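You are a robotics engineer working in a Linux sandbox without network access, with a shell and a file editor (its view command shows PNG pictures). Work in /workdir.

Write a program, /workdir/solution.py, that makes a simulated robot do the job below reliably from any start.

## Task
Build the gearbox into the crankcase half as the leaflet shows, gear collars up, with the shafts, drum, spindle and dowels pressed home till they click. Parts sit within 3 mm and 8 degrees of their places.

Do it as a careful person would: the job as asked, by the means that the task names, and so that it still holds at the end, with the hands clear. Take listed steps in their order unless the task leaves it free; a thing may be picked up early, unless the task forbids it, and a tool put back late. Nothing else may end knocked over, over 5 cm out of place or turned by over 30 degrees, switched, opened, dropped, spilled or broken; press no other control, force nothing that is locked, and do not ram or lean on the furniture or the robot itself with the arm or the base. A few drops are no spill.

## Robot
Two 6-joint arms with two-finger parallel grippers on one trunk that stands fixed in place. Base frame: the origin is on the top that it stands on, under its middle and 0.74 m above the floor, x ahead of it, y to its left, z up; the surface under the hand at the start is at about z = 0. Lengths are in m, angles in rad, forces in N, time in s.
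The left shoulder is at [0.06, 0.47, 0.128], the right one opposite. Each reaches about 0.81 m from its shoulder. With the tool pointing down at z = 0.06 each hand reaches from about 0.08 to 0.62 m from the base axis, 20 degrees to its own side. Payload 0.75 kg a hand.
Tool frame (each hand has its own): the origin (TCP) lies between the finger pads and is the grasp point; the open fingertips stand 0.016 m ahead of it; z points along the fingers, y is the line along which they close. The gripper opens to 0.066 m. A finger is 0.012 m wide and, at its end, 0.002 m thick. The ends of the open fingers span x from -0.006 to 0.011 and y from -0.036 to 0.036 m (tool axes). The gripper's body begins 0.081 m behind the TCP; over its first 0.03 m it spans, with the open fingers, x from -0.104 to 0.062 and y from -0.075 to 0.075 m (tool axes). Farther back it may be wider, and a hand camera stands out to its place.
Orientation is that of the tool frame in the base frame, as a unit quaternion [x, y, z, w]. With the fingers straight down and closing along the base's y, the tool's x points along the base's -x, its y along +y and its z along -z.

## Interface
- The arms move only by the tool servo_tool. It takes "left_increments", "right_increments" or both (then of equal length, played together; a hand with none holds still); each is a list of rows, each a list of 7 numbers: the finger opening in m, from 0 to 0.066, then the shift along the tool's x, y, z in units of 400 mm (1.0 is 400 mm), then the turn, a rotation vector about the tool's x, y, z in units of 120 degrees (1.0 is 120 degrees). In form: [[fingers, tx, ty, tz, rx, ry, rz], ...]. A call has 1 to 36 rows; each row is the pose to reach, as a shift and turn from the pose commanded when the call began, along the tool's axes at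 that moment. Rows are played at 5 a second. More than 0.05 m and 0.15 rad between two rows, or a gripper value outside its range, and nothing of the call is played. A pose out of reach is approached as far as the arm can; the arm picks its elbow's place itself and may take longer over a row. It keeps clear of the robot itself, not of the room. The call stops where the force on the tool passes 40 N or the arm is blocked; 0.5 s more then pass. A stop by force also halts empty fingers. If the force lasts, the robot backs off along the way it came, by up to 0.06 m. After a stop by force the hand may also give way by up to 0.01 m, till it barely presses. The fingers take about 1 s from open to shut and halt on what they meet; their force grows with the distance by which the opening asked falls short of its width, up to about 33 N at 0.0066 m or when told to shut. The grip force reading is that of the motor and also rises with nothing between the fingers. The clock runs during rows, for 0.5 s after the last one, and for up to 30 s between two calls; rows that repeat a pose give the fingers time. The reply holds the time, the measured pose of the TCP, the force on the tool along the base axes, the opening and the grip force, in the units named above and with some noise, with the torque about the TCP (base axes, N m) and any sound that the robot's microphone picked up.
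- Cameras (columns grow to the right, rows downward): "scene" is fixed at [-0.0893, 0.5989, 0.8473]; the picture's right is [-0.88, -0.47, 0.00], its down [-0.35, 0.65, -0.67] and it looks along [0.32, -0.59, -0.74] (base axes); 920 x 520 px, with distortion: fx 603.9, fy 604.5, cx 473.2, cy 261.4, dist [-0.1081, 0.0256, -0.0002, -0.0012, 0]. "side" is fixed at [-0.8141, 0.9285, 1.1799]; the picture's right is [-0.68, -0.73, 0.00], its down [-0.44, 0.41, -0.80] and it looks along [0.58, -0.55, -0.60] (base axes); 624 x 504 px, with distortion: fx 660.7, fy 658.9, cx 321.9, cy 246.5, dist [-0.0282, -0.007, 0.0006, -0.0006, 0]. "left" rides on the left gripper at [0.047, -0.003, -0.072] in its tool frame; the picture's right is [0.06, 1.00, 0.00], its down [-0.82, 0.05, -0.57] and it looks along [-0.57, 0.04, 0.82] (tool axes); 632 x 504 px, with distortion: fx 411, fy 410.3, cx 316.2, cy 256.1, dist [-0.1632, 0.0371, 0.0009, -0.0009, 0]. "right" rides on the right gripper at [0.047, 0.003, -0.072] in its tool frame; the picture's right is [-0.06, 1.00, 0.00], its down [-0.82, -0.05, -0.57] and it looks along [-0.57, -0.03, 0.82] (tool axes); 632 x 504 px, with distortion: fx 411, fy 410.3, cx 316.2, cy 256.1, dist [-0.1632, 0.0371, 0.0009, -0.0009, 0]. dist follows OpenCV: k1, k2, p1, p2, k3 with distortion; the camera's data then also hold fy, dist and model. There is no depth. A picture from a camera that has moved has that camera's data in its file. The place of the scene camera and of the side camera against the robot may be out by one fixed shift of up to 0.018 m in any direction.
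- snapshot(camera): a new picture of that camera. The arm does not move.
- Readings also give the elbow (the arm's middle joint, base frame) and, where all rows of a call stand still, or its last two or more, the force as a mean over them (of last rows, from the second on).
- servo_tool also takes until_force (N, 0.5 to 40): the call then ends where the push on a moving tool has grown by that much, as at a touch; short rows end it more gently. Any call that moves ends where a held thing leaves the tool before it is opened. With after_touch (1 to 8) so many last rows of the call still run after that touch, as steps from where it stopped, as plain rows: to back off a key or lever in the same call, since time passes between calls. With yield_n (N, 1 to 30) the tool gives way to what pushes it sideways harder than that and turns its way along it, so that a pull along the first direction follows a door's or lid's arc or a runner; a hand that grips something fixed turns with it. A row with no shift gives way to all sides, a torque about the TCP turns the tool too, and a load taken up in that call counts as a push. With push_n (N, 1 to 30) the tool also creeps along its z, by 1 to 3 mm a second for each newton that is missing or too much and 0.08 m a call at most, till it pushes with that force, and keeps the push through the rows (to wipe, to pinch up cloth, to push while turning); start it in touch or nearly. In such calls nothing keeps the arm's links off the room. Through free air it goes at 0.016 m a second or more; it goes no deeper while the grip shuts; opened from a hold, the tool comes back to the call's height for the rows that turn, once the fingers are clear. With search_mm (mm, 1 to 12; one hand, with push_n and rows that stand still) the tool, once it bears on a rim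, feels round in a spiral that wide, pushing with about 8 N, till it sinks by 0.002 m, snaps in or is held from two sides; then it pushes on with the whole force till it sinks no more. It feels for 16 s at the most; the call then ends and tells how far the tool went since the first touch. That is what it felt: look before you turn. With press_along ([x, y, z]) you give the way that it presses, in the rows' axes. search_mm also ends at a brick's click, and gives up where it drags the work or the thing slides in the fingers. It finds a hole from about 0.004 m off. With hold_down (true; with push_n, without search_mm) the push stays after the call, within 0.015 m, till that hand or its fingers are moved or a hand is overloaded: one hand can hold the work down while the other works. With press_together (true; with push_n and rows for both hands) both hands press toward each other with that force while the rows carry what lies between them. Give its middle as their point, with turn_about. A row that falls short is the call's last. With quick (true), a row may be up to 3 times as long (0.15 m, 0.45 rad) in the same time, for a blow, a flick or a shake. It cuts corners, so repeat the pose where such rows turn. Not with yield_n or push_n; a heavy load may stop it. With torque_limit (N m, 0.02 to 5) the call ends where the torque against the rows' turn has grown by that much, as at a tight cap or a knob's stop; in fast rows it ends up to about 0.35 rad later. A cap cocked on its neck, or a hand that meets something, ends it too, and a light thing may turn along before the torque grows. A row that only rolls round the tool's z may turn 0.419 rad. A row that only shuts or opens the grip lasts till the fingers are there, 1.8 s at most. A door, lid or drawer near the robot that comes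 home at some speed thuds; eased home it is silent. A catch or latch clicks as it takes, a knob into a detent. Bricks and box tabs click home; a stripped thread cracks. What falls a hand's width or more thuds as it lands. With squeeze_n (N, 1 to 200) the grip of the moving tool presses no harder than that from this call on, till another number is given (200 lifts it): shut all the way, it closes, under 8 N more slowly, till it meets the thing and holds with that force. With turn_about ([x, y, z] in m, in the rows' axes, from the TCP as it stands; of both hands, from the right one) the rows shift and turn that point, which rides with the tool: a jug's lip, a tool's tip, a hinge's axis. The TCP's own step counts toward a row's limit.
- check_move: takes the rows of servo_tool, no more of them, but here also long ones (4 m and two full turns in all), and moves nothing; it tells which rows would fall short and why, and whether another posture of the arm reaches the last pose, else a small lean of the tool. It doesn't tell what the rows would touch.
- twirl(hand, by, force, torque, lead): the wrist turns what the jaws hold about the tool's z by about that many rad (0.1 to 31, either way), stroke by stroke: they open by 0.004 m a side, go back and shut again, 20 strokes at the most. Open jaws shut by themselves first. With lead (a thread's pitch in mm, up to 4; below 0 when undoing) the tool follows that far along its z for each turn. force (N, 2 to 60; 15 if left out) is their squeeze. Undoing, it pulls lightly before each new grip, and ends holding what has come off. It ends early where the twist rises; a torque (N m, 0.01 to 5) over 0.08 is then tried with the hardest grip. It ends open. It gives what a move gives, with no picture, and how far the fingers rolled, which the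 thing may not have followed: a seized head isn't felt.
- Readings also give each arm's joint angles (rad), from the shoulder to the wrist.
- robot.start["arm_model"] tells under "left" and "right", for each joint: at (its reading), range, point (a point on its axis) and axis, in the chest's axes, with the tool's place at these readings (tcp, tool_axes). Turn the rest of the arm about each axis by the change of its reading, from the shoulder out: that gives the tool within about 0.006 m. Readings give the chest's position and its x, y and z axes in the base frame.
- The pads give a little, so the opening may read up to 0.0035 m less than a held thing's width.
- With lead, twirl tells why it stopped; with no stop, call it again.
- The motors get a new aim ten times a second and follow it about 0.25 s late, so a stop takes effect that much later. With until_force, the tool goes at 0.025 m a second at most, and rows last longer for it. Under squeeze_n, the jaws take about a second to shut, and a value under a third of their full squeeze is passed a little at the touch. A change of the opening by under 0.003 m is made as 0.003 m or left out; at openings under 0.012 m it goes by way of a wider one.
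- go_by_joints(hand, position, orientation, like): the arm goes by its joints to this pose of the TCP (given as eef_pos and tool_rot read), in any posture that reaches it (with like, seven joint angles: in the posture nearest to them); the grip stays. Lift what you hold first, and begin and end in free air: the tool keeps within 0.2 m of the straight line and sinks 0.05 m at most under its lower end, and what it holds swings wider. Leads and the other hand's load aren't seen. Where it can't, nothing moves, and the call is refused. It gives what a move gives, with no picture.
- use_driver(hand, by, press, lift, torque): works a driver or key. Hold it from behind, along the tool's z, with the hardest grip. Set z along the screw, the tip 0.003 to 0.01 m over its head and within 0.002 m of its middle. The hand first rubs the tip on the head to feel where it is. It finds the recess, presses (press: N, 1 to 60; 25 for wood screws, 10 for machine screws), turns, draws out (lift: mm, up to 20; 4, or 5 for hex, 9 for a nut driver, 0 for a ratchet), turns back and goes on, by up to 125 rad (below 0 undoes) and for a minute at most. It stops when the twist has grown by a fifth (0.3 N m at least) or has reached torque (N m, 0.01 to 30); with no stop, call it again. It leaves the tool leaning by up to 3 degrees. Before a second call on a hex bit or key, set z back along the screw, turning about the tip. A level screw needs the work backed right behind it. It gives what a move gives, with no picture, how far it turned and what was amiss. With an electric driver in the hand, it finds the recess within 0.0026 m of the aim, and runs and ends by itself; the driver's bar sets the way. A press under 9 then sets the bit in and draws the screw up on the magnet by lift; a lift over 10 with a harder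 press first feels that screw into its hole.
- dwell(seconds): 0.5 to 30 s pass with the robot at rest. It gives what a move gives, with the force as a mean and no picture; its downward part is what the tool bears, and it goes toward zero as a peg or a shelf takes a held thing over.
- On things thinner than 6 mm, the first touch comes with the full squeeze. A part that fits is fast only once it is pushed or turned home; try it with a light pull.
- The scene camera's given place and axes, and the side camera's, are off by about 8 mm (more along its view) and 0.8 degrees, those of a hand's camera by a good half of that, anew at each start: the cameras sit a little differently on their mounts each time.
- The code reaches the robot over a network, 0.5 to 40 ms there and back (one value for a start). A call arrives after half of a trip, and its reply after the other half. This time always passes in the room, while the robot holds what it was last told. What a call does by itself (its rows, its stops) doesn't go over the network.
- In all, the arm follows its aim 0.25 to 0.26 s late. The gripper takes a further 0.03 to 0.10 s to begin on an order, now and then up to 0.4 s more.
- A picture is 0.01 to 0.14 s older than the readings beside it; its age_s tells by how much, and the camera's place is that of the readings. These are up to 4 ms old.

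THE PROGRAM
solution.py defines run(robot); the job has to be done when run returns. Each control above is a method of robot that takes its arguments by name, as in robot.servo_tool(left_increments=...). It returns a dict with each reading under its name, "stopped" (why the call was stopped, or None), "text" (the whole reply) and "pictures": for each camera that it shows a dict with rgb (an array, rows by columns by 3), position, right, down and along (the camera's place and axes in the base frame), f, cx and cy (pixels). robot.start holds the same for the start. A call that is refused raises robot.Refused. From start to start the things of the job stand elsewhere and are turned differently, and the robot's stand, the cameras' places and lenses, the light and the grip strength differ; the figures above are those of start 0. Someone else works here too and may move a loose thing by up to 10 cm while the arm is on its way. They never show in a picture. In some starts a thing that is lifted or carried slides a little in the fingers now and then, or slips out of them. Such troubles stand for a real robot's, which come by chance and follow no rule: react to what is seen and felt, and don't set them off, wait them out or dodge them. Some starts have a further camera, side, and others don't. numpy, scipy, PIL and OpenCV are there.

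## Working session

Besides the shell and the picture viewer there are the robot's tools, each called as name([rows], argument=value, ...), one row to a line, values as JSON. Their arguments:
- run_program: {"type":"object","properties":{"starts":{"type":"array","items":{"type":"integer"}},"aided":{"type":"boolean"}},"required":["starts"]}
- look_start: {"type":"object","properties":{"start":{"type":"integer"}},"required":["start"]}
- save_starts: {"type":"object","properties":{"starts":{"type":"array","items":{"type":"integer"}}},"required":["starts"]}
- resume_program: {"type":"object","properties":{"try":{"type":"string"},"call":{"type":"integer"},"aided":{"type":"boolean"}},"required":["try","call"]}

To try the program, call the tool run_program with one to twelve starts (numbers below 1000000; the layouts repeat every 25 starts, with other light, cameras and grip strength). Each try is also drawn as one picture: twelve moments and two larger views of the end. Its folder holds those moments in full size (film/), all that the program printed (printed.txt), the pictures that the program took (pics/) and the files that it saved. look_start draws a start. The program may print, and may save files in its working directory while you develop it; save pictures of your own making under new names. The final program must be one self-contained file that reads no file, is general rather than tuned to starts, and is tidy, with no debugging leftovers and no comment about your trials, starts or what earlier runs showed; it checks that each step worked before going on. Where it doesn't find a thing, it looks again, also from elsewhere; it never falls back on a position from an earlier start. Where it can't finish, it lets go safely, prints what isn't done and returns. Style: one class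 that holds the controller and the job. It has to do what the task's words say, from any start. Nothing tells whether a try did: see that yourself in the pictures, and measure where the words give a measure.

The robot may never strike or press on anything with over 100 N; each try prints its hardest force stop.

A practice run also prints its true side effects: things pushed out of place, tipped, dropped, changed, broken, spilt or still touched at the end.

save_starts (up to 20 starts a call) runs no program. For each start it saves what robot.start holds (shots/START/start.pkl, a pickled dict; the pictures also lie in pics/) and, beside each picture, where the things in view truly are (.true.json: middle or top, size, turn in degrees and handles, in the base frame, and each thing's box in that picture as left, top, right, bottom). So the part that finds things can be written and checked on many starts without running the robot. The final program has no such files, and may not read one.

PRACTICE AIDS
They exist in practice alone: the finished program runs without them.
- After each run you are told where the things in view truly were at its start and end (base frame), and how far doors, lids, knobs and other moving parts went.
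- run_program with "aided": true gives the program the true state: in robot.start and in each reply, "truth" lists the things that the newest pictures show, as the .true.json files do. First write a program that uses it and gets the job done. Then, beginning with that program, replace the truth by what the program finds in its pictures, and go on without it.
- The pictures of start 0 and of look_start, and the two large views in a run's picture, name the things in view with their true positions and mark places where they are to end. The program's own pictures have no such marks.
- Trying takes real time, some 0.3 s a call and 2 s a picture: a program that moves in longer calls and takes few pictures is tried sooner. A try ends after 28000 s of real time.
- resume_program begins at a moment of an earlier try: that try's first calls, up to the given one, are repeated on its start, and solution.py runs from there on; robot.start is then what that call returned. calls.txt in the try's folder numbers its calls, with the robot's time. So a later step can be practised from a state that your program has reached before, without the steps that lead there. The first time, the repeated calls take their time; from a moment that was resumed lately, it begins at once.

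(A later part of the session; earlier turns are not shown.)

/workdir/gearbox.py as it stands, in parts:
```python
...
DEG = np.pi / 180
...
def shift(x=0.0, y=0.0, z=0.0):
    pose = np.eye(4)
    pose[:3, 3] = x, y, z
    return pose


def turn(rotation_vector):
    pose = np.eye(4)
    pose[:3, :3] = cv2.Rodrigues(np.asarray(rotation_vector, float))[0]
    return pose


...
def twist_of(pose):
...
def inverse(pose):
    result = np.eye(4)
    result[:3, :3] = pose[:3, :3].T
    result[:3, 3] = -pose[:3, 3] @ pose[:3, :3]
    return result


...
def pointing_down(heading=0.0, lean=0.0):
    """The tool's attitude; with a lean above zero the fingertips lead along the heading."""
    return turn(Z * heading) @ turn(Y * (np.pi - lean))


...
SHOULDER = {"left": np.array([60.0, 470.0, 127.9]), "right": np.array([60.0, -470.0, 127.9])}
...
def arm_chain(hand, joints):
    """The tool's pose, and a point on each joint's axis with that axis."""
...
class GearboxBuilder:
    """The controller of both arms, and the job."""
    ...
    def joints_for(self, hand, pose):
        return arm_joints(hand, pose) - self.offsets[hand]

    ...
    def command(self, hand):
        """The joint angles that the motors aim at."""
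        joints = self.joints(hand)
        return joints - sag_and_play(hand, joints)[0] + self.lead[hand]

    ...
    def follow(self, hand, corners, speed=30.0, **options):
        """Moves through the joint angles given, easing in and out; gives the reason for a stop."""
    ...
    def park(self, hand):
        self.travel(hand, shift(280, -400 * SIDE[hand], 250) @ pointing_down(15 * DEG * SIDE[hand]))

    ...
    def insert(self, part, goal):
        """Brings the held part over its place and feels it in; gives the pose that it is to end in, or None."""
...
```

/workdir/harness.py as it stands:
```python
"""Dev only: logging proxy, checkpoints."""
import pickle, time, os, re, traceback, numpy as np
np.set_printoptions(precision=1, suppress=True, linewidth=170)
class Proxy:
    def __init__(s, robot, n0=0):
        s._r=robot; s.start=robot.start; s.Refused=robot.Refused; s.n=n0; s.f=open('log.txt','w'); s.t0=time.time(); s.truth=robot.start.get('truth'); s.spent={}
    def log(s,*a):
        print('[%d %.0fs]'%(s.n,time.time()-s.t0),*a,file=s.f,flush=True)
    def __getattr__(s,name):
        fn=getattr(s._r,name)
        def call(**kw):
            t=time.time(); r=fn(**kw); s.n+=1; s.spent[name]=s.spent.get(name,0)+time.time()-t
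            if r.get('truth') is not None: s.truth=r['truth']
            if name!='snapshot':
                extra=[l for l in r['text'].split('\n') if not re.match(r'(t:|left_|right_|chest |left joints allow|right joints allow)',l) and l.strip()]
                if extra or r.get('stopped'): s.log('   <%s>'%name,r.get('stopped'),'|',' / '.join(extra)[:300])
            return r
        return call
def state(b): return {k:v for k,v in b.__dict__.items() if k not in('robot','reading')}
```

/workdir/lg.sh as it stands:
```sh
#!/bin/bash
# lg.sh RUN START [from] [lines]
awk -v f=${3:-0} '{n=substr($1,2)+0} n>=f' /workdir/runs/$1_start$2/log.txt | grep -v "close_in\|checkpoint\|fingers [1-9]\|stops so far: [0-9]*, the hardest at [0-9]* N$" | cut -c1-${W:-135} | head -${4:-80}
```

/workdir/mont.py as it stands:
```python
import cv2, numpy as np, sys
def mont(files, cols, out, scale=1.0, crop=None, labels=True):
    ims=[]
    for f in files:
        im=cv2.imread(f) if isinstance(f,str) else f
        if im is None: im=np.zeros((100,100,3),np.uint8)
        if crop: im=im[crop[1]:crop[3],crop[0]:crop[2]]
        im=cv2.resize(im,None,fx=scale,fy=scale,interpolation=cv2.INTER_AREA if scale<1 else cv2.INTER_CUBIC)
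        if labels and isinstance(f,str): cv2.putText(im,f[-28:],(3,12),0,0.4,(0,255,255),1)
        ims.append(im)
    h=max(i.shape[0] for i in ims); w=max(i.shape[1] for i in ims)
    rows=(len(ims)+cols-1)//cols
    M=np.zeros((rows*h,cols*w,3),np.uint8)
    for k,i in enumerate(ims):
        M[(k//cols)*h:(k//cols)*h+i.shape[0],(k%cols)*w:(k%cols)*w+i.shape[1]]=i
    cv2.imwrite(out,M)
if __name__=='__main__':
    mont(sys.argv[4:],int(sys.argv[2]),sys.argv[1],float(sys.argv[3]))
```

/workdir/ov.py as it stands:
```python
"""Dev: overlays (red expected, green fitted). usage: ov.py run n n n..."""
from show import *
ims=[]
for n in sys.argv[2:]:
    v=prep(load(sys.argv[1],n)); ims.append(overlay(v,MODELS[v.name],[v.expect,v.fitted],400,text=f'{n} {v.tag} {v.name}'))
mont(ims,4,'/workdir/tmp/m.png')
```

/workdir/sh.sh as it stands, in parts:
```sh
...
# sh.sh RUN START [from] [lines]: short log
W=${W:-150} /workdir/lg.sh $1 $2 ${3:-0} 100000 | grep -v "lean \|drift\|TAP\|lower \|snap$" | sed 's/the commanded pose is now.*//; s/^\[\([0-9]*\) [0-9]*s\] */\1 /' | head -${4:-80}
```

```bash
cd /workdir && W=160 ./lg.sh 044 117 409 45; echo; W=160 ./lg.sh 044 122 298 75
```

```text
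[409 444s] FORGET small countershaft gear
[411 446s] look_down 86.0 -292.0 250 right missing ['small countershaft gear']
[411 448s] plan small countershaft gear [  -1.7 -331.2    8. ] axis [0. 0. 1.] cost 12.2 right (30, -40) risk 0 to [327.8 -39.8  71.9] 1s
[412 450s]    <servo_tool> None | right hand out of reach, approached as far as the arm can: row 14 (row 14: the arm would meet the robot's body; short by 0.005
[413 451s]    rest moved [-0.6 -0.4 -0.6] rot [ 0.2  0.  -0.2] tilt 0.0 found 0.73  
[414 451s]    <servo_tool> None | right hand out of reach, approached as far as the arm can: row 3 (row 3: the arm would meet the robot's body; short by 0.006 m
[415 452s]    rest moved [-0.2  0.4 -0.1] rot [ 1.2  0.  -1.4] tilt 0.0 found 0.72  
[417 453s]    <servo_tool> None | right hand out of reach, approached as far as the arm can: row 1 (row 1: the arm would meet the robot's body; short by 0.005 m
[418 453s]    <servo_tool> None | right hand out of reach, approached as far as the arm can: row 1 (row 1: the arm would meet the robot's body; short by 0.005 m
[419 453s]    <servo_tool> None | right hand out of reach, approached as far as the arm can: row 1 (row 1: the arm would meet the robot's body; short by 0.005 m
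[420 454s]    <servo_tool> None | right hand out of reach, approached as far as the arm can: row 1 (row 1: the arm would meet the robot's body; short by 0.005 m
[421 454s]    <servo_tool> None | right hand out of reach, approached as far as the arm can: row 1 (row 1: the arm would meet the robot's body; short by 0.005 m
[422 455s]    <servo_tool> None | right hand out of reach, approached as far as the arm can: row 1 (row 1: the arm would meet the robot's body; short by 0.005 m
[423 455s]    <servo_tool> None | right hand out of reach, approached as far as the arm can: row 1 (row 1: the arm would meet the robot's body; short by 0.005 m
[424 455s]    <servo_tool> None | right hand out of reach, approached as far as the arm can: row 1 (row 1: the arm would meet the robot's body; short by 0.005 m
[425 456s]    fingers 0 -> 0.0 tool moved [-0.3 -0.3 -0.1]
[427 458s] FORGET small countershaft gear
[429 460s] look_down 50.0 -304.0 250 right missing ['small countershaft gear']
[429 465s] plan small countershaft gear [  -2.6 -331.1    8. ] axis [0. 0. 1.] cost 15.8 right (-150, 50) risk 0 to [327.8 -39.8  71.9] 5s
[431 471s]    <servo_tool> None | right hand out of reach, approached as far as the arm can: row 18 (row 18: the arm would meet the robot's body; short by 0.006
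[432 472s]    rest moved [ 1.  -0.4 -0.3] rot [ 0.3 -0.   0.3] tilt 0.0 found 0.50  
[433 473s]    <servo_tool> None | right hand out of reach, approached as far as the arm can: row 2 (row 2: the arm would meet the robot's body; short by 0.006 m
[434 473s]    rest moved [-0.3 -0.1  0.3] rot [-0.1  0.  -0.1] tilt 0.0 found 0.55  
[436 474s]    <servo_tool> None | right hand out of reach, approached as far as the arm can: row 1 (row 1: the arm would meet the robot's body; short by 0.005 m
[437 474s]    <servo_tool> None | right hand out of reach, approached as far as the arm can: row 1 (row 1: the arm would meet the robot's body; short by 0.005 m
[438 475s]    <servo_tool> None | right hand out of reach, approached as far as the arm can: row 1 (row 1: the arm would meet the robot's body; short by 0.005 m
[439 475s]    <servo_tool> None | right hand out of reach, approached as far as the arm can: row 1 (row 1: the arm would meet the robot's body; short by 0.005 m
[440 476s]    <servo_tool> None | right hand out of reach, approached as far as the arm can: row 1 (row 1: the arm would meet the robot's body; short by 0.005 m
[441 476s]    <servo_tool> None | right hand out of reach, approached as far as the arm can: row 1 (row 1: the arm would meet the robot's body; short by 0.005 m
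[442 476s]    <servo_tool> None | right hand out of reach, approached as far as the arm can: row 1 (row 1: the arm would meet the robot's body; short by 0.005 m
[443 476s]    <servo_tool> None | right hand out of reach, approached as far as the arm can: row 1 (row 1: the arm would meet the robot's body; short by 0.005 m
[444 477s]    fingers 0 -> 0.0 tool moved [-0.1 -0.1 -0. ]
[446 478s] FORGET small countershaft gear
[449 482s] look_down 50.0 -304.0 250 right missing ['small countershaft gear']
[451 485s] look_down 28.0 -214.0 250 right missing ['small countershaft gear']
[453 488s] look_down 180.0 -334.0 250 right missing ['small countershaft gear']
[455 491s] look_down 256.0 -88.0 250 right missing ['small countershaft gear']
[457 496s] look_down 402.0 -10.0 250 right missing ['small countershaft gear']
[460 502s] look_down 308.0 124.0 250 left missing ['small countershaft gear']
[462 507s] look_down 258.0 454.0 250 left missing ['small countershaft gear']
[464 512s] look_down 626.0 480.0 250 left missing ['small countershaft gear']
[467 519s] look_down 20.0 334.0 250 left missing ['small countershaft gear']
[471 526s] look_down 716.0 -328.0 250 right missing ['small countershaft gear']
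[476 534s] look_down 702.0 174.0 250 left missing ['small countershaft gear']
[480 542s] look_down 658.0 -518.0 250 right missing ['small countershaft gear']

[301 333s]    rest moved [ 0.8 -0.2  0.8] rot [ 0.2  0.  -0.3] tilt 0.0 found 0.70  
[303 335s]    rest moved [ 0.2 -0.1  0.5] rot [-0.1 -0.   0.1] tilt 0.0 found 0.68  
[310 337s]    fingers 0 -> 14.6 tool moved [ 0.3 -0.2 -0.1]
[312 339s]    held moved [ 1.  -0.2 -0.3] rot [-0.7  0.6  0.4] tilt 0.5 found 0.70  w 14.6
[315 349s]    held moved [0.1 0.  0.4] rot [ 0.1 -0.3  0.1] tilt 0.7 found 0.58  w 14.6
[317 351s]    held moved [-0.  -0.  -0.2] rot [-0.1  0.2 -0. ] tilt 0.4 found 0.60  w 14.6
[317 352s]    drift [-0.1 -1.2  1.1] 0.54
[323 356s]    TAP from [-0.4 -0.4  3.5] to [-0.7 -0.2  0.2] q2 0.97
[324 358s]      lean 4 [ 0.1  0.2 -1.5] F [-5.  6.  2.]
[325 359s]      lean 7 [  0.6   0.5 -10.8] F [ 2. -3.  3.]
[331 367s]      lean 7 [  0.8  -0.1 -36.6] F [-0.  1.  9.]
[333 370s]      lean 7 [  0.7  -0.2 -36.9] F [-2.  3.  9.]
[333 370s]    lower 8 to 67.0 got 70.7
[337 375s]      lean 7 [  0.7  -0.2 -37. ] F [-0.  2. 11.]
[337 375s]    lower 2 to 67.0 got 70.6
[341 381s]      lean 7 [  0.5  -0.  -36.9] F [ 2. -2. 10.]
[341 381s]    lower 2 to 67.0 got 70.6
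[345 385s]      lean 7 [  0.7  -0.2 -37.1] F [ 2. -2. 11.]
[345 385s]    lower 2 to 67.0 got 70.4
[349 390s]      lean 7 [  0.6   0.2 -36.8] F [ 4. -2. 11.]
[349 390s]    lower 2 to 67.0 got 70.7
[353 394s]      lean 7 [  0.6   0.3 -36.9] F [-1.  2. 10.]
[353 394s]    lower 2 to 67.0 got 70.7
[357 399s]      lean 7 [  0.3   0.5 -36.8] F [ 4. -3. 12.]
[357 399s]    lower 2 to 67.0 got 70.8
[361 403s]    drift [ 0.3 -0.9  1.4] 0.52
[361 403s]    seat moved [0.2 0.  1.5] rot [-2.6  0.2  3.5] tilt 0.5 found 0.43  drop 3.7 -> up 1.5
[362 404s] STAGE 5 shift fork done
[362 414s] plan medium mainshaft gear [233.2 240.1   8. ] axis [0. 0. 1.] cost 3.4 left (170, 20) risk 0 to [333.5   0.1  72. ] 10s
[365 421s]    rest moved [ 0.1  0.5 -0.3] rot [ 0.1 -0.   0.3] tilt 0.0 found 0.47  
[367 422s]    rest moved [ 0.1 -0.2  0.4] rot [-0.   0.  -0.1] tilt 0.0 found 0.50  
[372 425s]    fingers 0 -> 31.4 tool moved [-0.8  0.3 -1. ]
[374 427s]    held moved [-0.2  0.3 -0.3] rot [ 0.1 -1.  -0.1] tilt 1.5 found 0.61  w 31.4
[376 431s]    held moved [-0.   0.2 -0.2] rot [-0.1 -0.   0. ] tilt 0.4 found 0.52  w 31.4
[378 433s]    held moved [-0. -0.  0.] rot [ 0.1 -0.1 -0. ] tilt 0.5 found 0.51  w 31.4
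[378 434s]    drift [-1.1  0.4  0.6] 0.49
[387 440s]    TAP from [0.2 0.3 1.7] to [ 1.2 -1.5  1.6] q2 1.27
[388 441s]      lean 2 [ 1.3 -1.4  0.3] F [-1.  1.  1.]
[389 442s]      lean 4 [ 1.3 -1.  -5.5] F [ 0. -1.  2.]
[390 444s]      lean 5 [  1.6  -1.4 -11.5] F [-1.  2.  1.]
[392 447s]      lean 4 [  1.6  -1.7 -19.6] F [-1.  1.  2.]
[398 454s]      lean 4 [  2.   -1.7 -46.2] F [-1.  2.  3.]
[398 454s]    lower 8 to 72.6 got 72.0
[402 457s]    drift [-0.8  0.4  0.3] 0.41
[402 457s]    seat moved [-0.1  0.1 -1.8] rot [-0.  -2.1  0.1] tilt 2.1 found 0.30  drop 0.0 -> up 0.1
[403 458s] STAGE 6 medium mainshaft gear done
[403 463s] plan small countershaft gear [ 258.7 -381.2    8. ] axis [0. 0. 1.] cost 3.1 right (180, 20) risk 0 to [333.8 -39.9  72. ] 4s
[407 471s]    rest moved [0.4 2.1 0.7] rot [0.  0.  0.1] tilt 0.0 found 0.63  
[409 473s]    rest moved [ 0.  -0.2 -0.3] rot [-0.1  0.  -0.4] tilt 0.0 found 0.60  
[414 476s]    fingers 0 -> 44.9 tool moved [-1.   0.4 -0.5]
[416 478s]    held moved [0.6 0.4 0.2] rot [ 0.3 -0.4 -0.1] tilt 1.1 found 0.58  w 44.9
[418 482s]    held moved [ 0.   0.4 -0.6] rot [-0.1 -0.2  0. ] tilt 0.3 found 0.60  w 44.6
[420 484s]    held moved [-0. -0.  0.] rot [ 0. -0. -0.] tilt 0.4 found 0.59  w 44.6
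[420 485s]    drift [ 0.6 -0.7  0.3] 0.55
[424 489s]    TAP from [ 0.4 -0.2  4.8] to [ 0.7 -0.1 -0.5] q2 1.48
[425 489s]      lean 2 [ 0.3 -0.  -2.9] F [-0.  1.  2.]
[426 490s]      lean 4 [ 0.1 -0.6 -7.9] F [-0. -0.  2.]
[427 491s]      lean 5 [  0.1  -0.2 -12.1] F [-0.  1.  2.]
[433 498s]      lean 4 [ -0.1   0.6 -40.3] F [-3. -4.  6.]
[435 501s]      lean 4 [ -0.1   0.6 -40.3] F [-3. -4.  6.]
[435 501s]    lower 8 to 72.2 got 77.5
[439 506s]    drift [ 0.6 -0.5 -0.1] 0.34
[439 507s]    seat moved [-0.1 -0.  -3.4] rot [ 0.8 -0.3 -0.4] tilt 1.0 found 0.50  drop 5.3 -> up 5.4
[440 526s] plan small countershaft gear [333.6 -39.8  85.4] axis [-0. -0.  1.] cost 3.5 right (70, 20) risk 0 to [333.8 -39.9  72. ] 19s
[442 533s]    drift [ 0.6 -0.6  0. ] 0.39
[442 533s]    rest moved [-0.  -0.1  0.1] rot [-0.  -0.  -0.1] tilt 1.0 found 0.54  
[444 534s]    rest moved [-0.2  0.1 -0.2] rot [-0. -0. -0.] tilt 1.0 found 0.50  
[453 539s]    fingers 0 -> 44.6 tool moved [-0.1  0.4  0.1]
[455 542s]    held moved [ 0.6  0.8 -0.4] rot [ 0.1 -1.  -0. ] tilt 0.4 found 0.57  w 44.6
[457 544s]    held moved [-0.  -0.1  0.1] rot [ 0.  0. -0.] tilt 0.4 found 0.60  w 44.6
[459 546s]    held moved [-0.  0. -0.] rot [-0. -0.  0.] tilt 0.6 found 0.60  w 44.6
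[461 547s]    held moved [ 0.   0.1 -0. ] rot [-0.  -0.1 -0. ] tilt 0.2 found 0.61  w 44.6
[461 548s]    drift [ 0.8 -1.  -0.1] 0.54
[465 551s]    TAP from [ 0.3 -0.   3.9] to [ 0.3 -0.1  0.2] q2 1.48
[466 552s]      lean 2 [-0.6 -1.6 -2.2] F [-2. -2. -1.]
```

```bash
cd /workdir && W=150 ./lg.sh 044 141 0 100000 | awk '/STAGE 16/{f=1} f' | grep -v "look_down" | sed 's/the commanded pose is now.*//; s/^\[\([0-9]*\) [0-9]*s\] */\1 /' | sed -n '40,215p'
```

```text
824 plan case dowel [200.  20.   5.] axis [-0. -1.  0.] cost 9.0 right (90, 35) risk 0 to [328.2  70.1  44.9] 24s
827 rest moved [-2.1 -3.3 -0.9] rot [ 2.3 -0.   3.3] tilt 90.0 found 0.55  
829 rest moved [-0.1 -0.5 -0.1] rot [-0.3 -0.  -0.5] tilt 90.0 found 0.52  
835 fingers 0 -> 8.4 tool moved [ 0.6 -0.4 -0.8]
837 held moved [-0.5  0.1  0.2] rot [-0.1 -0.6  0.1] tilt 89.9 found 0.44  w 8.4
839 held moved [-0.1 -0.  -0. ] rot [0.1 0.1 0.1] tilt 0.7 found 0.64  w 8.4
841 held moved [0.2 0.1 0.1] rot [-0.   0.6 -0. ] tilt 1.2 found 0.68  w 8.4
843 held moved [-0.1 -0.1  0. ] rot [-0.  -0.4 -0. ] tilt 0.5 found 0.63  w 8.4
843 drift [-1.3 -0.7 -0. ] 0.71
850 TAP from [-0.2 -0.2  3.6] to [0.5 1.4 1.4] q2 1.66
851 lean 4 [ 0.6  1.6 -0.3] F [-0. -3.  5.]
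852 lean 6 [ 0.8  1.8 -0.3] F [-1. -4.  7.]
853 lean 8 [ 1.   2.1 -0.3] F [-1. -4.  9.]
857 held moved [ 0.  -0.  -0.1] rot [-0.  -0.2 -0. ] tilt 0.2 found 0.67  w 8.4
859 held moved [-0.  0. -0.] rot [-0.  -0.1 -0. ] tilt 0.4 found 0.69  w 8.4
859 drift [-0.9 -0.7 -0. ] 0.66
867 TAP from [-0.3 -0.3  2.6] to [ 0.2 -0.   0.3] q2 1.67
868 lean 4 [ 1.2  0.2 -1.2] F [-1. -3.  7.]
869 lean 6 [ 1.7  0.6 -1.3] F [-2. -5.  9.]
870 lean 8 [ 1.6  0.7 -1.3] F [-3. -8. 12.]
874 held moved [-0.7 -0.6  0. ] rot [-0.  -2.4  0. ] tilt 2.1 found 0.66  w 8.4
874 drift [-1.2 -0.8 -0.2] 0.71
882 TAP from [-0.5 -0.3  3. ] to [2.2 2.2 3.2] q2 1.67
883 lean 4 [ 2.3  2.1 -0.4] F [-2. -4.  4.]
884 lean 6 [ 2.7  2.6 -0.4] F [-2. -4.  7.]
885 lean 8 [ 3.   2.8 -0.4] F [-3. -8. 12.]
889 held moved [-0.2 -0.1 -0.1] rot [ 0.  -0.9  0. ] tilt 0.5 found 0.65  w 8.4
891 held moved [0.3 0.2 0. ] rot [-0.   0.7 -0. ] tilt 0.6 found 0.62  w 8.4
891 drift [-1.3 -0.9 -0.2] 0.69
897 TAP from [0.2 0.2 3.5] to [1.1 1.7 3.1] q2 1.71
898 lean 4 [ 0.4  1.5 -0.7] F [-0. -2.  4.]
899 lean 6 [ 0.8  1.9 -0.7] F [-1. -2.  9.]
900 lean 8 [ 1.6  2.4 -0.9] F [-2. -6. 12.]
904 held moved [-0.3 -0.2 -0. ] rot [ 0.  -1.1  0. ] tilt 1.0 found 0.58  w 8.4
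904 drift [-1.2 -0.9 -0. ] 0.70
912 TAP from [ 0.1 -0.5  3.5] to [1.9 1.6 2.4] q2 1.69
913 lean 4 [ 1.8  2.3 -0.7] F [-1. -1.  5.]
914 lean 6 [ 2.   2.7 -0.7] F [-3. -6.  9.]
915 lean 8 [ 2.4  3.4 -1. ] F [-2. -3. 12.]
919 held moved [-0.4 -0.4 -0.1] rot [ 0.  -1.6  0. ] tilt 1.2 found 0.53  w 8.4
921 held moved [ 0.9  0.8 -0.1] rot [0.  2.4 0. ] tilt 2.2 found 0.54  w 8.4
921 drift [-1.4 -1.3  0.3] 0.64
925 TAP from [ 0.2 -0.3  3.7] to [0.1 0.3 0.2] q2 1.72
926 lean 4 [ 0.1  0.7 -1.5] F [0. 0. 6.]
927 lean 6 [ 0.6  1.2 -1.5] F [-0. -3. 10.]
928 lean 8 [ 0.6  1.7 -1.7] F [ 1.  1. 11.]
932 held moved [-0.9 -0.8 -2.1] rot [-0. -7.  0.] tilt 6.7 found 0.55  w 8.4
934 held moved [-0.3 -0.3 -0.1] rot [-0.1 -1.1 -0.1] tilt 0.8 found 0.59  w 8.4
934 drift [-1.2 -1.3  0.6] 0.64
943 TAP from [-1.   1.4  4.2] to [-0.6  0.4 -0.7] q2 1.76
944 lean 4 [-1.   0.2 -3.9] F [ 0. -2.  5.]
945 lean 6 [-0.8  0.6 -4. ] F [-0. -2.  9.]
946 lean 8 [-0.8  1.  -4.1] F [-0. -1. 12.]
948 lean 6 [-0.6  1.9 -4. ] F [-1. -4. 10.]
948 lower 2 to 49.6 got 51.6
952 drift [-0.6 -1.1 -0.7] 0.62
952 seat moved [-0.1  0.  -0.3] rot [-0.8  4.9 -2.1] tilt 5.4 found 0.28  drop 6.1 -> NOT SEEN
955 drift [-1.5 -0.4 -0.4] 0.67
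962 TAP from [ 0.5 -0.4  3.2] to [1.9 1.8 1.6] q2 1.18
963 lean 7 [  1.1  -1.6 -12.4] F [-1. -2.  2.]
964 lean 8 [  1.4  -1.3 -13.1] F [-4. -8. 11.]
965 lean 13 [  1.5  -1.3 -13.2] F [ -5. -10.  18.]
966 lean 17 [  1.5  -1.3 -13.4] F [ -6. -11.  22.]
967 lean 21 [  1.6  -1.3 -13.4] F [-3. -6. 29.]
968 lean 25 [  1.5  -1.6 -13.4] F [ -6. -11.  31.]
972 drift [-1.6 -0.  -0.9] 0.62
981 TAP from [0.2 0.  3.5] to [0.5 1.2 0.5] q2 1.19
982 lean 7 [ -0.9  -1.7 -12.3] F [-1. -2.  4.]
983 lean 8 [ -0.9  -1.6 -12.4] F [ 1.  1. 13.]
984 lean 13 [ -0.8  -1.7 -12.5] F [-3. -7. 18.]
985 lean 17 [ -0.8  -1.7 -12.5] F [-2. -4. 21.]
986 lean 21 [ -0.7  -1.7 -12.5] F [ 0. -1. 27.]
987 lean 25 [ -0.7  -1.7 -12.6] F [-1. -2. 34.]
991 drift [-1.6 -0.2 -0.6] 0.65
997 TAP from [ 0.6 -0.1  3.3] to [0.7 1.7 2.9] q2 1.19
998 lean 7 [ -1.4  -2.8 -11.5] F [-0. -2.  2.]
999 lean 8 [ -1.7  -2.9 -12.9] F [-3. -6. 11.]
1000 lean 13 [ -1.6  -3.  -12.9] F [-1. -4. 18.]
1001 lean 17 [ -1.5  -3.  -13. ] F [-4. -7. 21.]
1002 lean 21 [ -1.5  -3.  -13. ] F [-3. -5. 26.]
1003 lean 25 [ -1.2  -3.3 -13.3] F [-4. -8. 31.]
1007 drift [-1.5 -0.4 -0.3] 0.63
1013 TAP from [0.4 0.1 1.8] to [1.4 1.1 1.2] q2 1.18
1014 lean 7 [ -0.5  -2.4 -13. ] F [-3. -4.  3.]
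1015 lean 8 [ -0.4  -2.4 -13. ] F [-4. -7. 11.]
1016 lean 13 [ -0.3  -2.4 -13.1] F [-4. -7. 17.]
1017 lean 17 [ -0.3  -2.4 -13.1] F [-4. -6. 21.]
1018 lean 21 [ -0.3  -2.4 -13.2] F [-3. -5. 27.]
1019 lean 25 [ -0.2  -2.4 -13.3] F [ -7. -11.  29.]
1020 lean 28 [ -0.2  -2.3 -13.3] F [ 0.  2. 36.]
1023 FORGET case dowel
1198 plan case dowel [482.5  13.3  13.3] axis [ 1. -0.  0.] cost 24.8 left (-107, 53) risk 6 to [188.   20.6   4.9] 47s
1200 rest moved [-0.4  2.5 -0.9] rot [-0.  -0.  -0.3] tilt 89.2 found 0.48  
1202 rest moved [-0.5 -0.8 -0.8] rot [ 2.9 -0.3  0.2] tilt 90.8 found 0.56  
1212 fingers 0 -> 22.8 tool moved [-5.1 -4.5  1.3]
1214 held moved [-0.4 -1.4  0.5] rot [ 0.1 -0.9 -0.1] tilt 90.0 found 0.64  w 22.8
1216 held moved [ 0.   0.2 -0.1] rot [ 0.   0.1 -0. ] tilt 90.2 found 0.80  w 22.8
1223 TAP from [ 0.1 -0.6  3.8] to [-0.5 -3.5  1.8] q2 2.08
1225 lean 3 [-0.1 -4.2  1.4] F [-1.  3.  6.]
1225 lower 2 to 4.4 got 6.2
1229 plan case dowel [200.   20.    4.9] axis [ 1. -0. -0.] cost 8.3 left (177, 30) risk 0 to [328.2  70.1  44.9] 13s
1231 rest moved [ 1.9 -7.2 -0.4] rot [-3.3  0.1 -5.9] tilt 90.0 found 0.62  
1233 rest moved [ 0.  -0.1  0. ] rot [0. 0. 0.] tilt 90.0 found 0.72  
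1239 fingers 0 -> 8.4 tool moved [-0.4 -0.1 -0.2]
1241 held moved [-0.2 -0.   0.4] rot [-0.1  0.3 -0.2] tilt 90.4 found 0.65  w 8.4
1244 held moved [ 0.1 -0.  -0.1] rot [0. 0. 0.] tilt 0.4 found 0.62  w 8.4
1246 held moved [-0.  -0.1 -0.1] rot [ 0.   0.1 -0. ] tilt 0.2 found 0.64  w 8.4
1246 drift [ 0.3 -0.1 -0.4] 0.42
1250 TAP from [-0.4  0.6  4. ] to [ 0.8 -0.3 -1. ] q2 1.73
1251 lean 4 [ 0.6 -0.3 -1. ] F [-4.  3.  7.]
1252 lean 6 [ 0.5 -0.4 -1.1] F [-5.  4. 10.]
1253 lean 8 [ 0.1 -0.6 -1.7] F [-5.  4. 14.]
1254 lean 8 [-0.2  0.2 -7.8] F [-4.  3.  9.]
1254 lower 0 to 48.5 got 46.8
1258 drift [0.2 0.3 0. ] 0.44
1258 seat moved [ 0.  -0.2  0.8] rot [-0.1 -0.2 -0.1] tilt 0.2 found 0.53  drop 4.0 -> up 0.8
1261 drift [ 0.8  0.2 -0. ] 0.71
1265 TAP from [-0.   0.2  4.8] to [ 0.1 -0.2  0.1] q2 1.52
1266 lean 7 [ 0.8  0.6 -0.5] F [ 1. -1. 13.]
1267 lean 8 [ 0.8  1.2 -0.7] F [-0.  1. 13.]
1268 <servo_tool> None | heard: snap
1268 lean 13 [ 1.   1.5 -1.8] F [-1.  1. 18.]
1271 STAGE 17 case dowel done
1271 plan case dowel [473.1 433.3   4.9] axis [ 1. -0. -0.] cost 16.5 left (103, 43) risk 6 to [201.9   8.2   4.9] 22s
1273 rest moved [-0.7  6.5  0.3] rot [0.2 0.  0.2] tilt 90.0 found 0.26  
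1275 rest moved [ 0.3  0.2 -0.4] rot [-0.2 -0.  -0.2] tilt 90.0 found 0.35  
1281 <servo_tool> stopped in row 3 (left hand): the force on the tool passed its limit at 40 N (the readings are from after the stop); the 
1283 FORGET case dowel
1285 plan case dowel [264.1 501.6   4.9] axis [ 0.2  1.  -0. ] cost 24.2 left (180, 4) risk 6 to [197.    8.4   4.9] 21s
1287 rest moved [0. 0. 0.] rot [ 0.  0. -0.] tilt 90.0 found 0.16  MISSING
1290 FORGET case dowel
1300 plan case dowel [323.1 545.2   4.9] axis [-1.   0.2  0. ] cost 12.9 left (77, -25) risk 0 to [211.7  17.3   4.9] 16s
1302 rest moved [8.3 5.1 0.1] rot [ 0.4 -0.  -0.9] tilt 90.0 found 0.28  
1304 rest moved [ 0.6 -0.4  0. ] rot [ 0.2  0.  -0.3] tilt 90.0 found 0.27  
1311 <servo_tool> stopped in row 1 (left hand): the force on the tool passed its limit at 40 N (the readings are from after the stop); the 
1313 FORGET case dowel
1384 plan case dowel [470.4 432.1   4.9] axis [ 1. -0. -0.] cost 17.2 left (-76, -33) risk 6 to [209.2  12.3   4.9] 20s
1386 rest moved [-8.  -0.   0.1] rot [-0.6 -0.   1. ] tilt 90.0 found 0.41  
1388 rest moved [-0.2  0.1 -0.1] rot [ 0.2 -0.  -0.2] tilt 90.0 found 0.45  
1394 <servo_tool> stopped in row 3 (left hand): the force on the tool passed its limit at 41 N (the readings are from after the stop); the 
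1396 FORGET case dowel
1413 plan case dowel [305.1   4.8  12.9] axis [ 0.  1. -0.] cost 106.2 left (179, -16) risk 2 to [199.7 -32.    4.9] 52s
1418 rest moved [ 4.2  1.8 -0. ] rot [-0.2 -0.   0.6] tilt 90.0 found 0.25  
1420 rest moved [0. 0. 0.] rot [-0.  0.  0.] tilt 90.0 found 0.24  MISSING
1423 FORGET case dowel
1524 plan case dowel [374.4 493.4   4.9] axis [-0.  1. -0.] cost 14.2 left (0, -15) risk 0 to [200.    8.    4.9] 16s
1526 rest moved [0. 0. 0.] rot [0. 0. 0.] tilt 90.0 found 0.17  MISSING
1529 FORGET case dowel
1639 plan case dowel [326.5 545.    4.9] axis [-1.   0.2  0. ] cost 11.9 left (-13, -10) risk 0 to [211.7  17.3   4.9] 14s
1641 rest moved [0. 0. 0.] rot [-0.  0.  0.] tilt 90.0 found 0.20  MISSING
1644 FORGET case dowel
1670 plan case dowel [266.9 500.1   4.9] axis [ 0.2  1.  -0. ] cost 23.5 left (90, 20) risk 4 to [208.6  11.6   4.9] 19s
1672 rest moved [0. 0. 0.] rot [ 0.  0. -0.] tilt 90.0 found 0.15  MISSING
1675 FORGET case dowel
1750 plan case dowel [319.6 543.5   4.9] axis [ 1.  0. -0.] cost 12.3 left (-89, 20) risk 0 to [188.   19.8   4.9] 17s
1752 rest moved [-6.1  3.1 -0.2] rot [-1.5 -0.  -4.2] tilt 90.0 found 0.26  
1754 rest moved [0. 0. 0.] rot [ 0. -0. -0.] tilt 90.0 found 0.25  MISSING
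1757 FORGET case dowel
1862 plan case dowel [471.5 431.7   4.9] axis [ 1. -0. -0.] cost 22.4 left (-62, -6) risk 9 to [188.   20.1   4.9] 21s
1864 rest moved [-8.7  1.8 -0.1] rot [-0.  -0.   0.5] tilt 90.0 found 0.39  
1866 rest moved [ 0.1  0.1 -0. ] rot [ 0.   0.  -0.1] tilt 90.0 found 0.34  
1872 <servo_tool> stopped in row 3 (left hand): the force on the tool passed its limit at 46 N (the readings are from after the stop); the 
1874 FORGET case dowel
1876 plan case dowel [485.5 433.2   4.9] axis [ 1. -0. -0.] cost 33.1 left (104, 43) risk 6 to [197.9   8.2   4.9] 23s
1879 rest moved [3.2 3.7 0.4] rot [-0.9 -0.  -1. ] tilt 90.0 found 0.28  
1881 rest moved [-1.1  1.1  0.6] rot [0.2 0.  0.2] tilt 90.0 found 0.37  
1888 <servo_tool> stopped in row 3 (left hand): the force on the tool passed its limit at 44 N (the readings are from after the stop); the 
1890 FORGET case dowel
1894 plan case dowel [269.1 504.    4.9] axis [ 0.2  1.  -0. ] cost 10.6 left (76, -10) risk 0 to [197.    8.4   4.9] 17s
1896 rest moved [0. 0. 0.] rot [ 0.  0. -0.] tilt 90.0 found 0.15  MISSING
1899 FORGET case dowel
1966 plan case dowel [333.  544.    4.9] axis [-1.   0.2  0. ] cost 10.7 left (166, 20) risk 0 to [211.7  17.2   4.9] 17s
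1969 rest moved [0. 0. 0.] rot [-0.  0.  0.] tilt 90.0 found 0.21  MISSING
1972 FORGET case dowel
2073 plan case dowel [299.4  66.4  11.7] axis [0.7 0.7 0.1] cost 30.2 right (58, 41) risk 6 to [428.2 -97.1  44.9] 69s
2076 rest moved [0. 0. 0.] rot [-0.  0.  0.] tilt 85.0 found 0.12  MISSING
```

```bash
cd /workdir && python ov.py 044_start141 843 874 904 919 921 932 934 952
```

```text
(no output)
```

View /workdir/tmp/m.png

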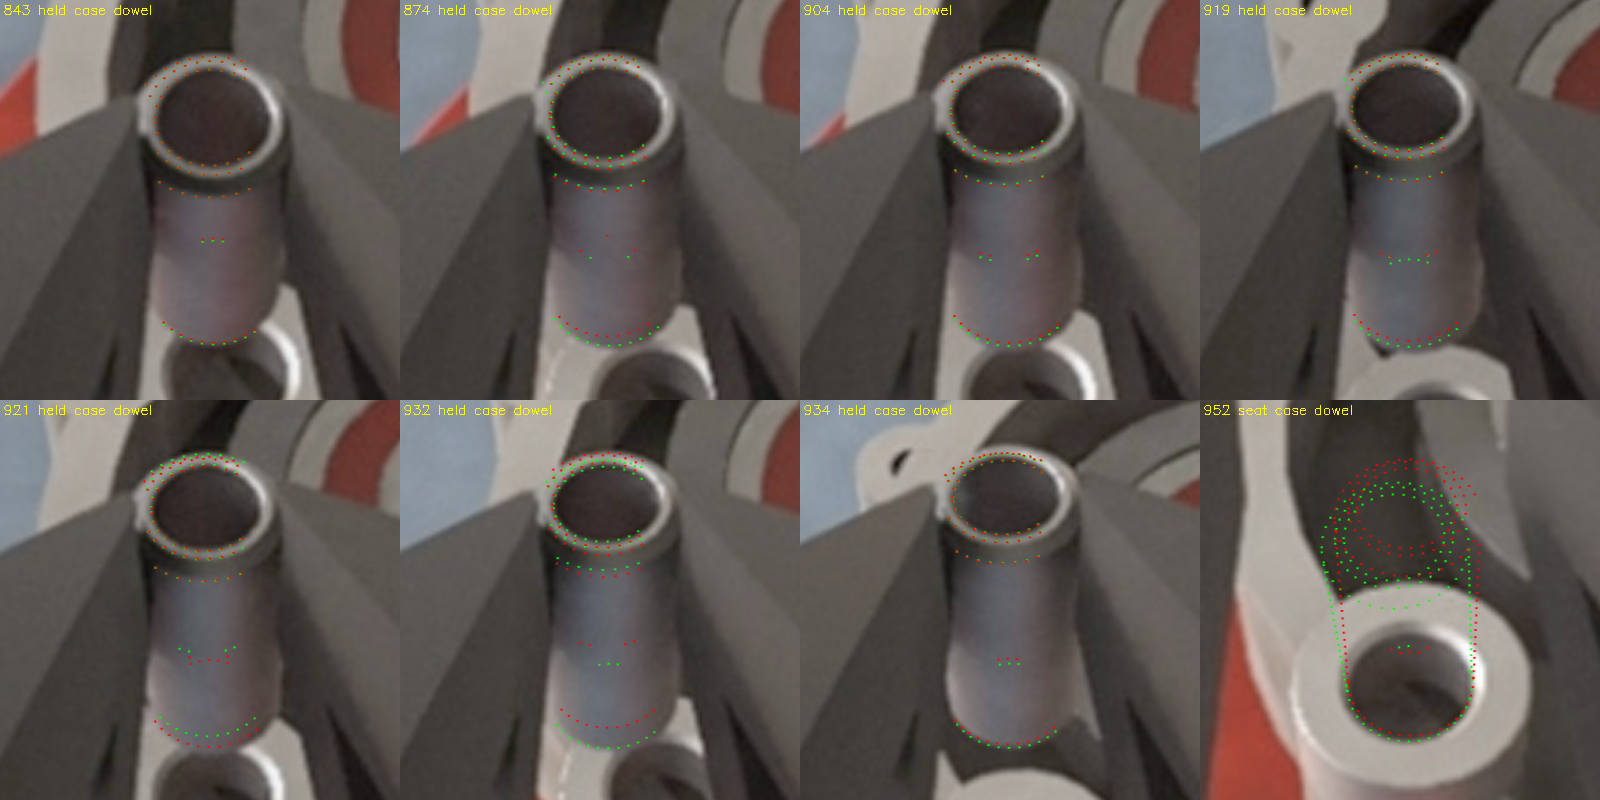

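```bash
cd /workdir && python show.py 044_start122 317 361 402 && grep -h -c "xx" /dev/null; for f in runs/04[234]*/log.txt; do awk -v r=$f '/plan shift fork/{on=1;s=""} /plan /&&!/shift fork/{on=0} on&&/lower /{s=s" "($(NF)-$(NF-2))} on&&/seat moved/{print substr(r,6,12), s, "| rot",$(NF-12),$(NF-11),$(NF-10),"found",$(NF-5),"up",$NF}' $f; done
```

```text
0
042_start106  3.2 3.3 3.4 3.1 3.4 3.3 3.3 | rot [ 3.2 -4.5 found 0.47 up 5.7
042_start106  -0.4 | rot [ 0.4 -0. found 0.52 up 0.2
042_start106  -0.6 | rot rot [-0.3 -0.9 found 0.46 up -0.0
042_start107  2 | rot [ 1.5 -1.5 found 0.48 up 5.3
042_start107  2.5 2.4 -1.7 | rot [-1.3 0. 1. found 0.53 up -0.2
042_start107  0.1 | rot rot [-0.2 -0.5 found 0.51 up 0.4
042_start108  -1.5 | rot [ 0.5 -0.3 found 0.46 up 0.5
042_start108  -1.8 | rot [ 0.6 -0.1 found 0.69 up 0.1
042_start109  0.3 | rot rot [-0.2 -0.1 found 0.53 up 0.1
042_start109  -0.3 | rot [ 0.2 0. found 0.67 up -0.0
042_start113  3.7 3.7 0.8 | rot rot [-0.1 -0.1 found 0.56 up 0.2
042_start113  -0.2 | rot rot [-0.2 -0.1 found 0.62 up 0.5
042_start115  3.3 3.2 0.5 | rot rot [-0. -0. found 0.58 up 0.5
042_start115  0.7 | rot [-0.3 -0. 0. found 0.73 up 0.6
043_start110  0.3 | rot rot [-0.1 0.1 found 0.63 up 0.2
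043_start110  0.6 | rot rot [-0.5 -0. found 0.43 up 0.0
043_start111  -0.6 | rot rot [-0.6 -0. found 0.63 up -0.1
043_start111  1 | rot [ 0.2 -0.7 found 0.51 up 0.2
043_start112  0.9 | rot rot [-0.3 -0.3 found 0.51 up 0.5
043_start112  1.1 | rot [ 0.4 -0.7 found 0.51 up 0.6
043_start114  2.7 2.9 -0.7 | rot rot [-0.2 -0. found 0.52 up 0.2
043_start114  0.2 | rot rot [-0.4 0. found 0.50 up 0.4
043_start116  0.7 | rot 0.2 -0. -0. found 0.67 up 0.1
043_start116  -1.6 | rot rot [-0. 0.1 found 0.61 up 0.2
043_start134  2.4 2.5 -0.5 | rot [ 0.1 -0.2 found 0.69 up 0.2
043_start134  15 14.1 2.6 2.5 -0.1 | rot [ 0.2 0. found 0.65 up -0.3
044_start117  3.3 3.2 3.3 3.3 -0.5 | rot rot [-0. 0. found 0.63 up 0.1
044_start118  3 3.4 3.2 3.2 3.3 2.7 -1.4 | rot rot [0.1 0.1 found 0.40 up 0.5
044_start118  -0.4 | rot rot [-0.3 -0.1 found 0.58 up 0.3
044_start119  3.7 -0.4 | rot rot [-0.3 -0.1 found 0.58 up 0.4
044_start119  2.7 -1.1 | rot [ 0.1 -0. found 0.42 up -0.3
044_start120  4.3 4.3 3.7 4.3 -0.1 | rot rot [-0.1 -0.2 found 0.66 up 0.4
044_start120  4 -0.2 | rot [ 0.3 -0.6 found 0.46 up 0.3
044_start122  3.7 3.6 3.6 3.4 3.7 3.7 3.8 | rot rot [-2.6 0.2 found 0.43 up 1.5
044_start139  3.2 3.3 0.8 | rot rot [0. 0.1 found 0.52 up 0.3
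044_start139  4.1 4.5 4.4 4.4 0.5 | rot rot [-0.2 -0.4 found 0.49 up 0.1
044_start141  1 | rot rot [-0.3 0. found 0.63 up 0.2
044_start141  -0.6 | rot rot [-0.1 0.1 found 0.42 up -0.2
```

View /workdir/tmp/m.png

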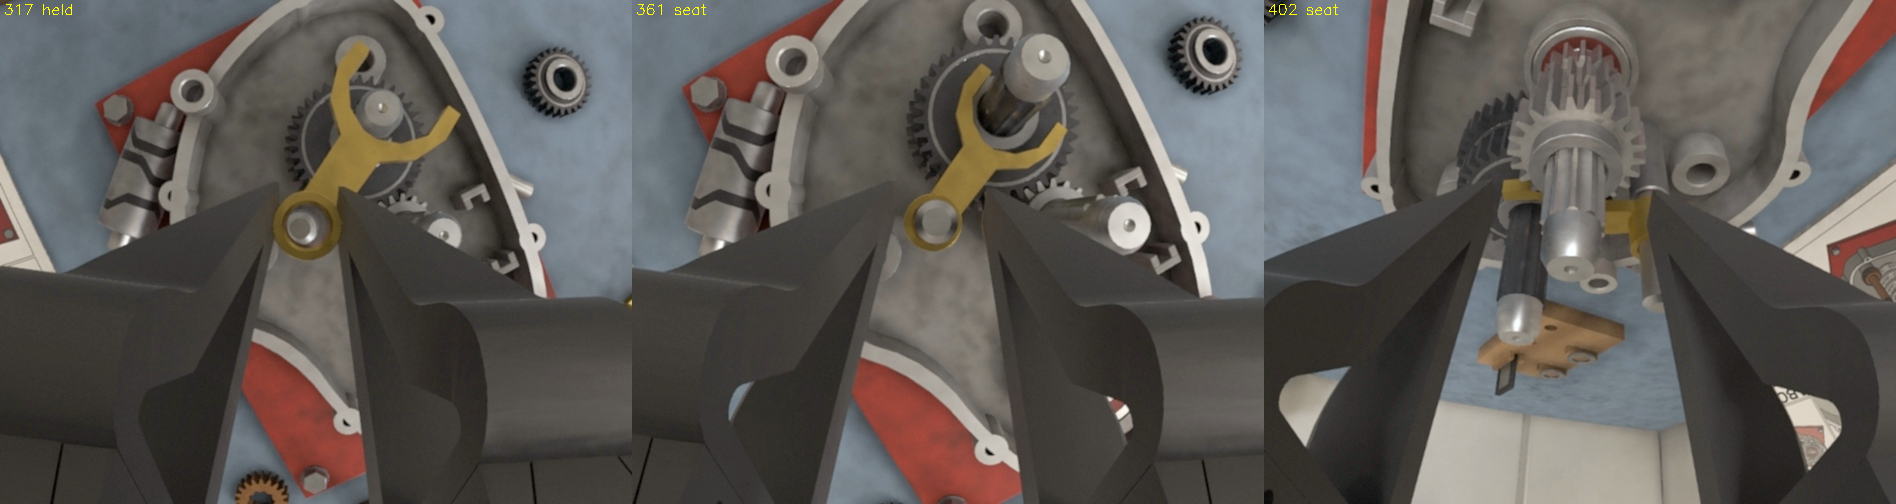

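```bash
cd /workdir && grep -m3 "meet the robot" runs/044_start117/log.txt | cut -c1-420; grep -h "meet the robot\|out of reach" runs/04[0234]*/log.txt | sed 's/.*(row [0-9]*: //; s/; short.*//' | sed 's/[0-9]//g' | sort | uniq -c; grep -c "out of reach" runs/04[0234]*/log.txt | tr '\n' ' '
cat > solution.py <<'E'
import sys; sys.path.insert(0,'/workdir')
from exp import *
def run(robot):
    b=GearboxBuilder(robot); hand='right'; f=open('log.txt','w')
    b.park('left')
    for bearing in (115,):
      u=np.array([np.cos(bearing*DEG),np.sin(bearing*DEG),0])
      home=shift(*(SHOULDER[hand]*[1,1,0]+u*260+Z*120))@pointing_down(bearing*DEG,-30*DEG)
      b.follow(hand,[b.joints_for(hand,home)])
      for r in (130,155,180,210,240):
        for lean in (0,20,30,40,50,60,70):
          for flip in (0,1):
            if flip and lean>50: continue
            T=shift(*(SHOULDER[hand]*[1,1,0]+u*r+Z*20))@pointing_down(bearing*DEG,-lean*DEG)@turn(Z*3.0*flip)
            q=b.joints_for(hand,T); tw=twist_of(inverse(arm_chain(hand,b.command(hand))[0])@T)
            t=time.time()
            try: rep=robot.check_move(right_increments=[[0.066,*(tw[:3]/400).tolist(),*(tw[3:]/(120*DEG)).tolist()]])
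            except robot.Refused as e: rep={'text':str(e)}
            print(bearing,r,lean,flip,q.round(2).tolist(),'%.1fs'%(time.time()-t),rep['text'][:260].replace('\n',' / '),file=f,flush=True)
    print(list(rep.keys()))
E
```

```text
[412 450s]    <servo_tool> None | right hand out of reach, approached as far as the arm can: row 14 (row 14: the arm would meet the robot's body; short by 0.005 m and 0.017 rad)
[414 451s]    <servo_tool> None | right hand out of reach, approached as far as the arm can: row 3 (row 3: the arm would meet the robot's body; short by 0.006 m and 0.0 rad)
[417 453s]    <servo_tool> None | right hand out of reach, approached as far as the arm can: row 1 (row 1: the arm would meet the robot's body; short by 0.005 m and 0.0 rad)
     25 joint  at its end ( is at the shoulder)
      6 the arm is stretched
    169 the arm would meet the robot's body
runs/040_start100/log.txt:2 runs/040_start101/log.txt:0 runs/040_start102/log.txt:0 runs/040_start103/log.txt:0 runs/040_start104/log.txt:0 runs/040_start105/log.txt:80 runs/042_start106/log.txt:0 runs/042_start107/log.txt:0 runs/042_start108/log.txt:0 runs/042_start109/log.txt:0 runs/042_start113/log.txt:0 runs/042_start115/log.txt:0 runs/043_start110/log.txt:0 runs/043_start111/log.txt:0 runs/043_start112/log.txt:0 runs/043_start114/log.txt:0 runs/043_start116/log.txt:0 runs/043_start134/log.txt:29 runs/044_start117/log.txt:89 runs/044_start118/log.txt:0 runs/044_start119/log.txt:0 runs/044_start120/log.txt:0 runs/044_start122/log.txt:0 runs/044_start139/log.txt:0 runs/044_start141/log.txt:0 
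```

run_program(starts=[3])

```text
start 3: the program ran to its end; ended at 6 s after 62 calls; force stops 0; side effects: none; picture: runs/045_start3/film.png
truly, at the start (base frame, m): largest countershaft gear middle [0.168, -0.218, 0.008], turned 89.0 degrees; large countershaft gear middle [0.612, -0.259, 0.008], turned -4.0 degrees; small countershaft gear middle [0.199, -0.353, 0.008], turned 31.0 degrees; smallest countershaft gear middle [0.359, -0.424, 0.007], turned 67.0 degrees; small mainshaft gear middle [0.602, 0.341, 0.008], turned -12.0 degrees; medium mainshaft gear middle [0.251, 0.0, 0.008], turned 156.0 degrees; large mainshaft gear middle [0.145, 0.223, 0.007], turned -76.0 degrees; kick pinion middle [0.514, 0.103, 0.005], turned 34.0 degrees; shift fork middle [0.234, 0.3, 0.008], turned -140.0 degrees; shift fork middle [0.137, 0.023, 0.008], turned 93.0 degrees; thrust washer middle [0.423, -0.24, 0.025], turned -101.0 degrees; thrust washer middle [0.413, -0.295, 0.025], turned -101.0 degrees; oil strainer middle [0.366, -0.294, 0.033], turned -101.0 degrees; mainshaft middle [0.497, 0.346, 0.051], turned -91.0 degrees; countershaft middle [0.497, 0.296, 0.051], turned -91.0 degrees; shift drum middle [0.377, 0.238, 0.015], turned -48.0 degrees
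truly, at the end (base frame, m): largest countershaft gear middle [0.168, -0.218, 0.008], turned 89.0 degrees; large countershaft gear middle [0.612, -0.259, 0.008], turned -4.0 degrees; small countershaft gear middle [0.199, -0.353, 0.008], turned 31.0 degrees; smallest countershaft gear middle [0.359, -0.424, 0.007], turned 67.0 degrees; small mainshaft gear middle [0.602, 0.341, 0.008], turned -12.0 degrees; medium mainshaft gear middle [0.251, 0.0, 0.008], turned 156.0 degrees; large mainshaft gear middle [0.145, 0.223, 0.007], turned -76.0 degrees; kick pinion middle [0.514, 0.103, 0.005], turned 34.0 degrees; shift fork middle [0.234, 0.3, 0.008], turned -140.0 degrees; shift fork middle [0.137, 0.023, 0.008], turned 93.0 degrees; thrust washer middle [0.423, -0.24, 0.025], turned -101.0 degrees; thrust washer middle [0.413, -0.295, 0.025], turned -101.0 degrees; oil strainer middle [0.366, -0.294, 0.033], turned -101.0 degrees; mainshaft middle [0.497, 0.346, 0.051], turned -91.0 degrees; countershaft middle [0.497, 0.296, 0.051], turned -91.0 degrees; shift drum middle [0.377, 0.238, 0.015], turned -48.0 degrees
['stopped', 'text', 'right hand would fall short', 'pictures']
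```

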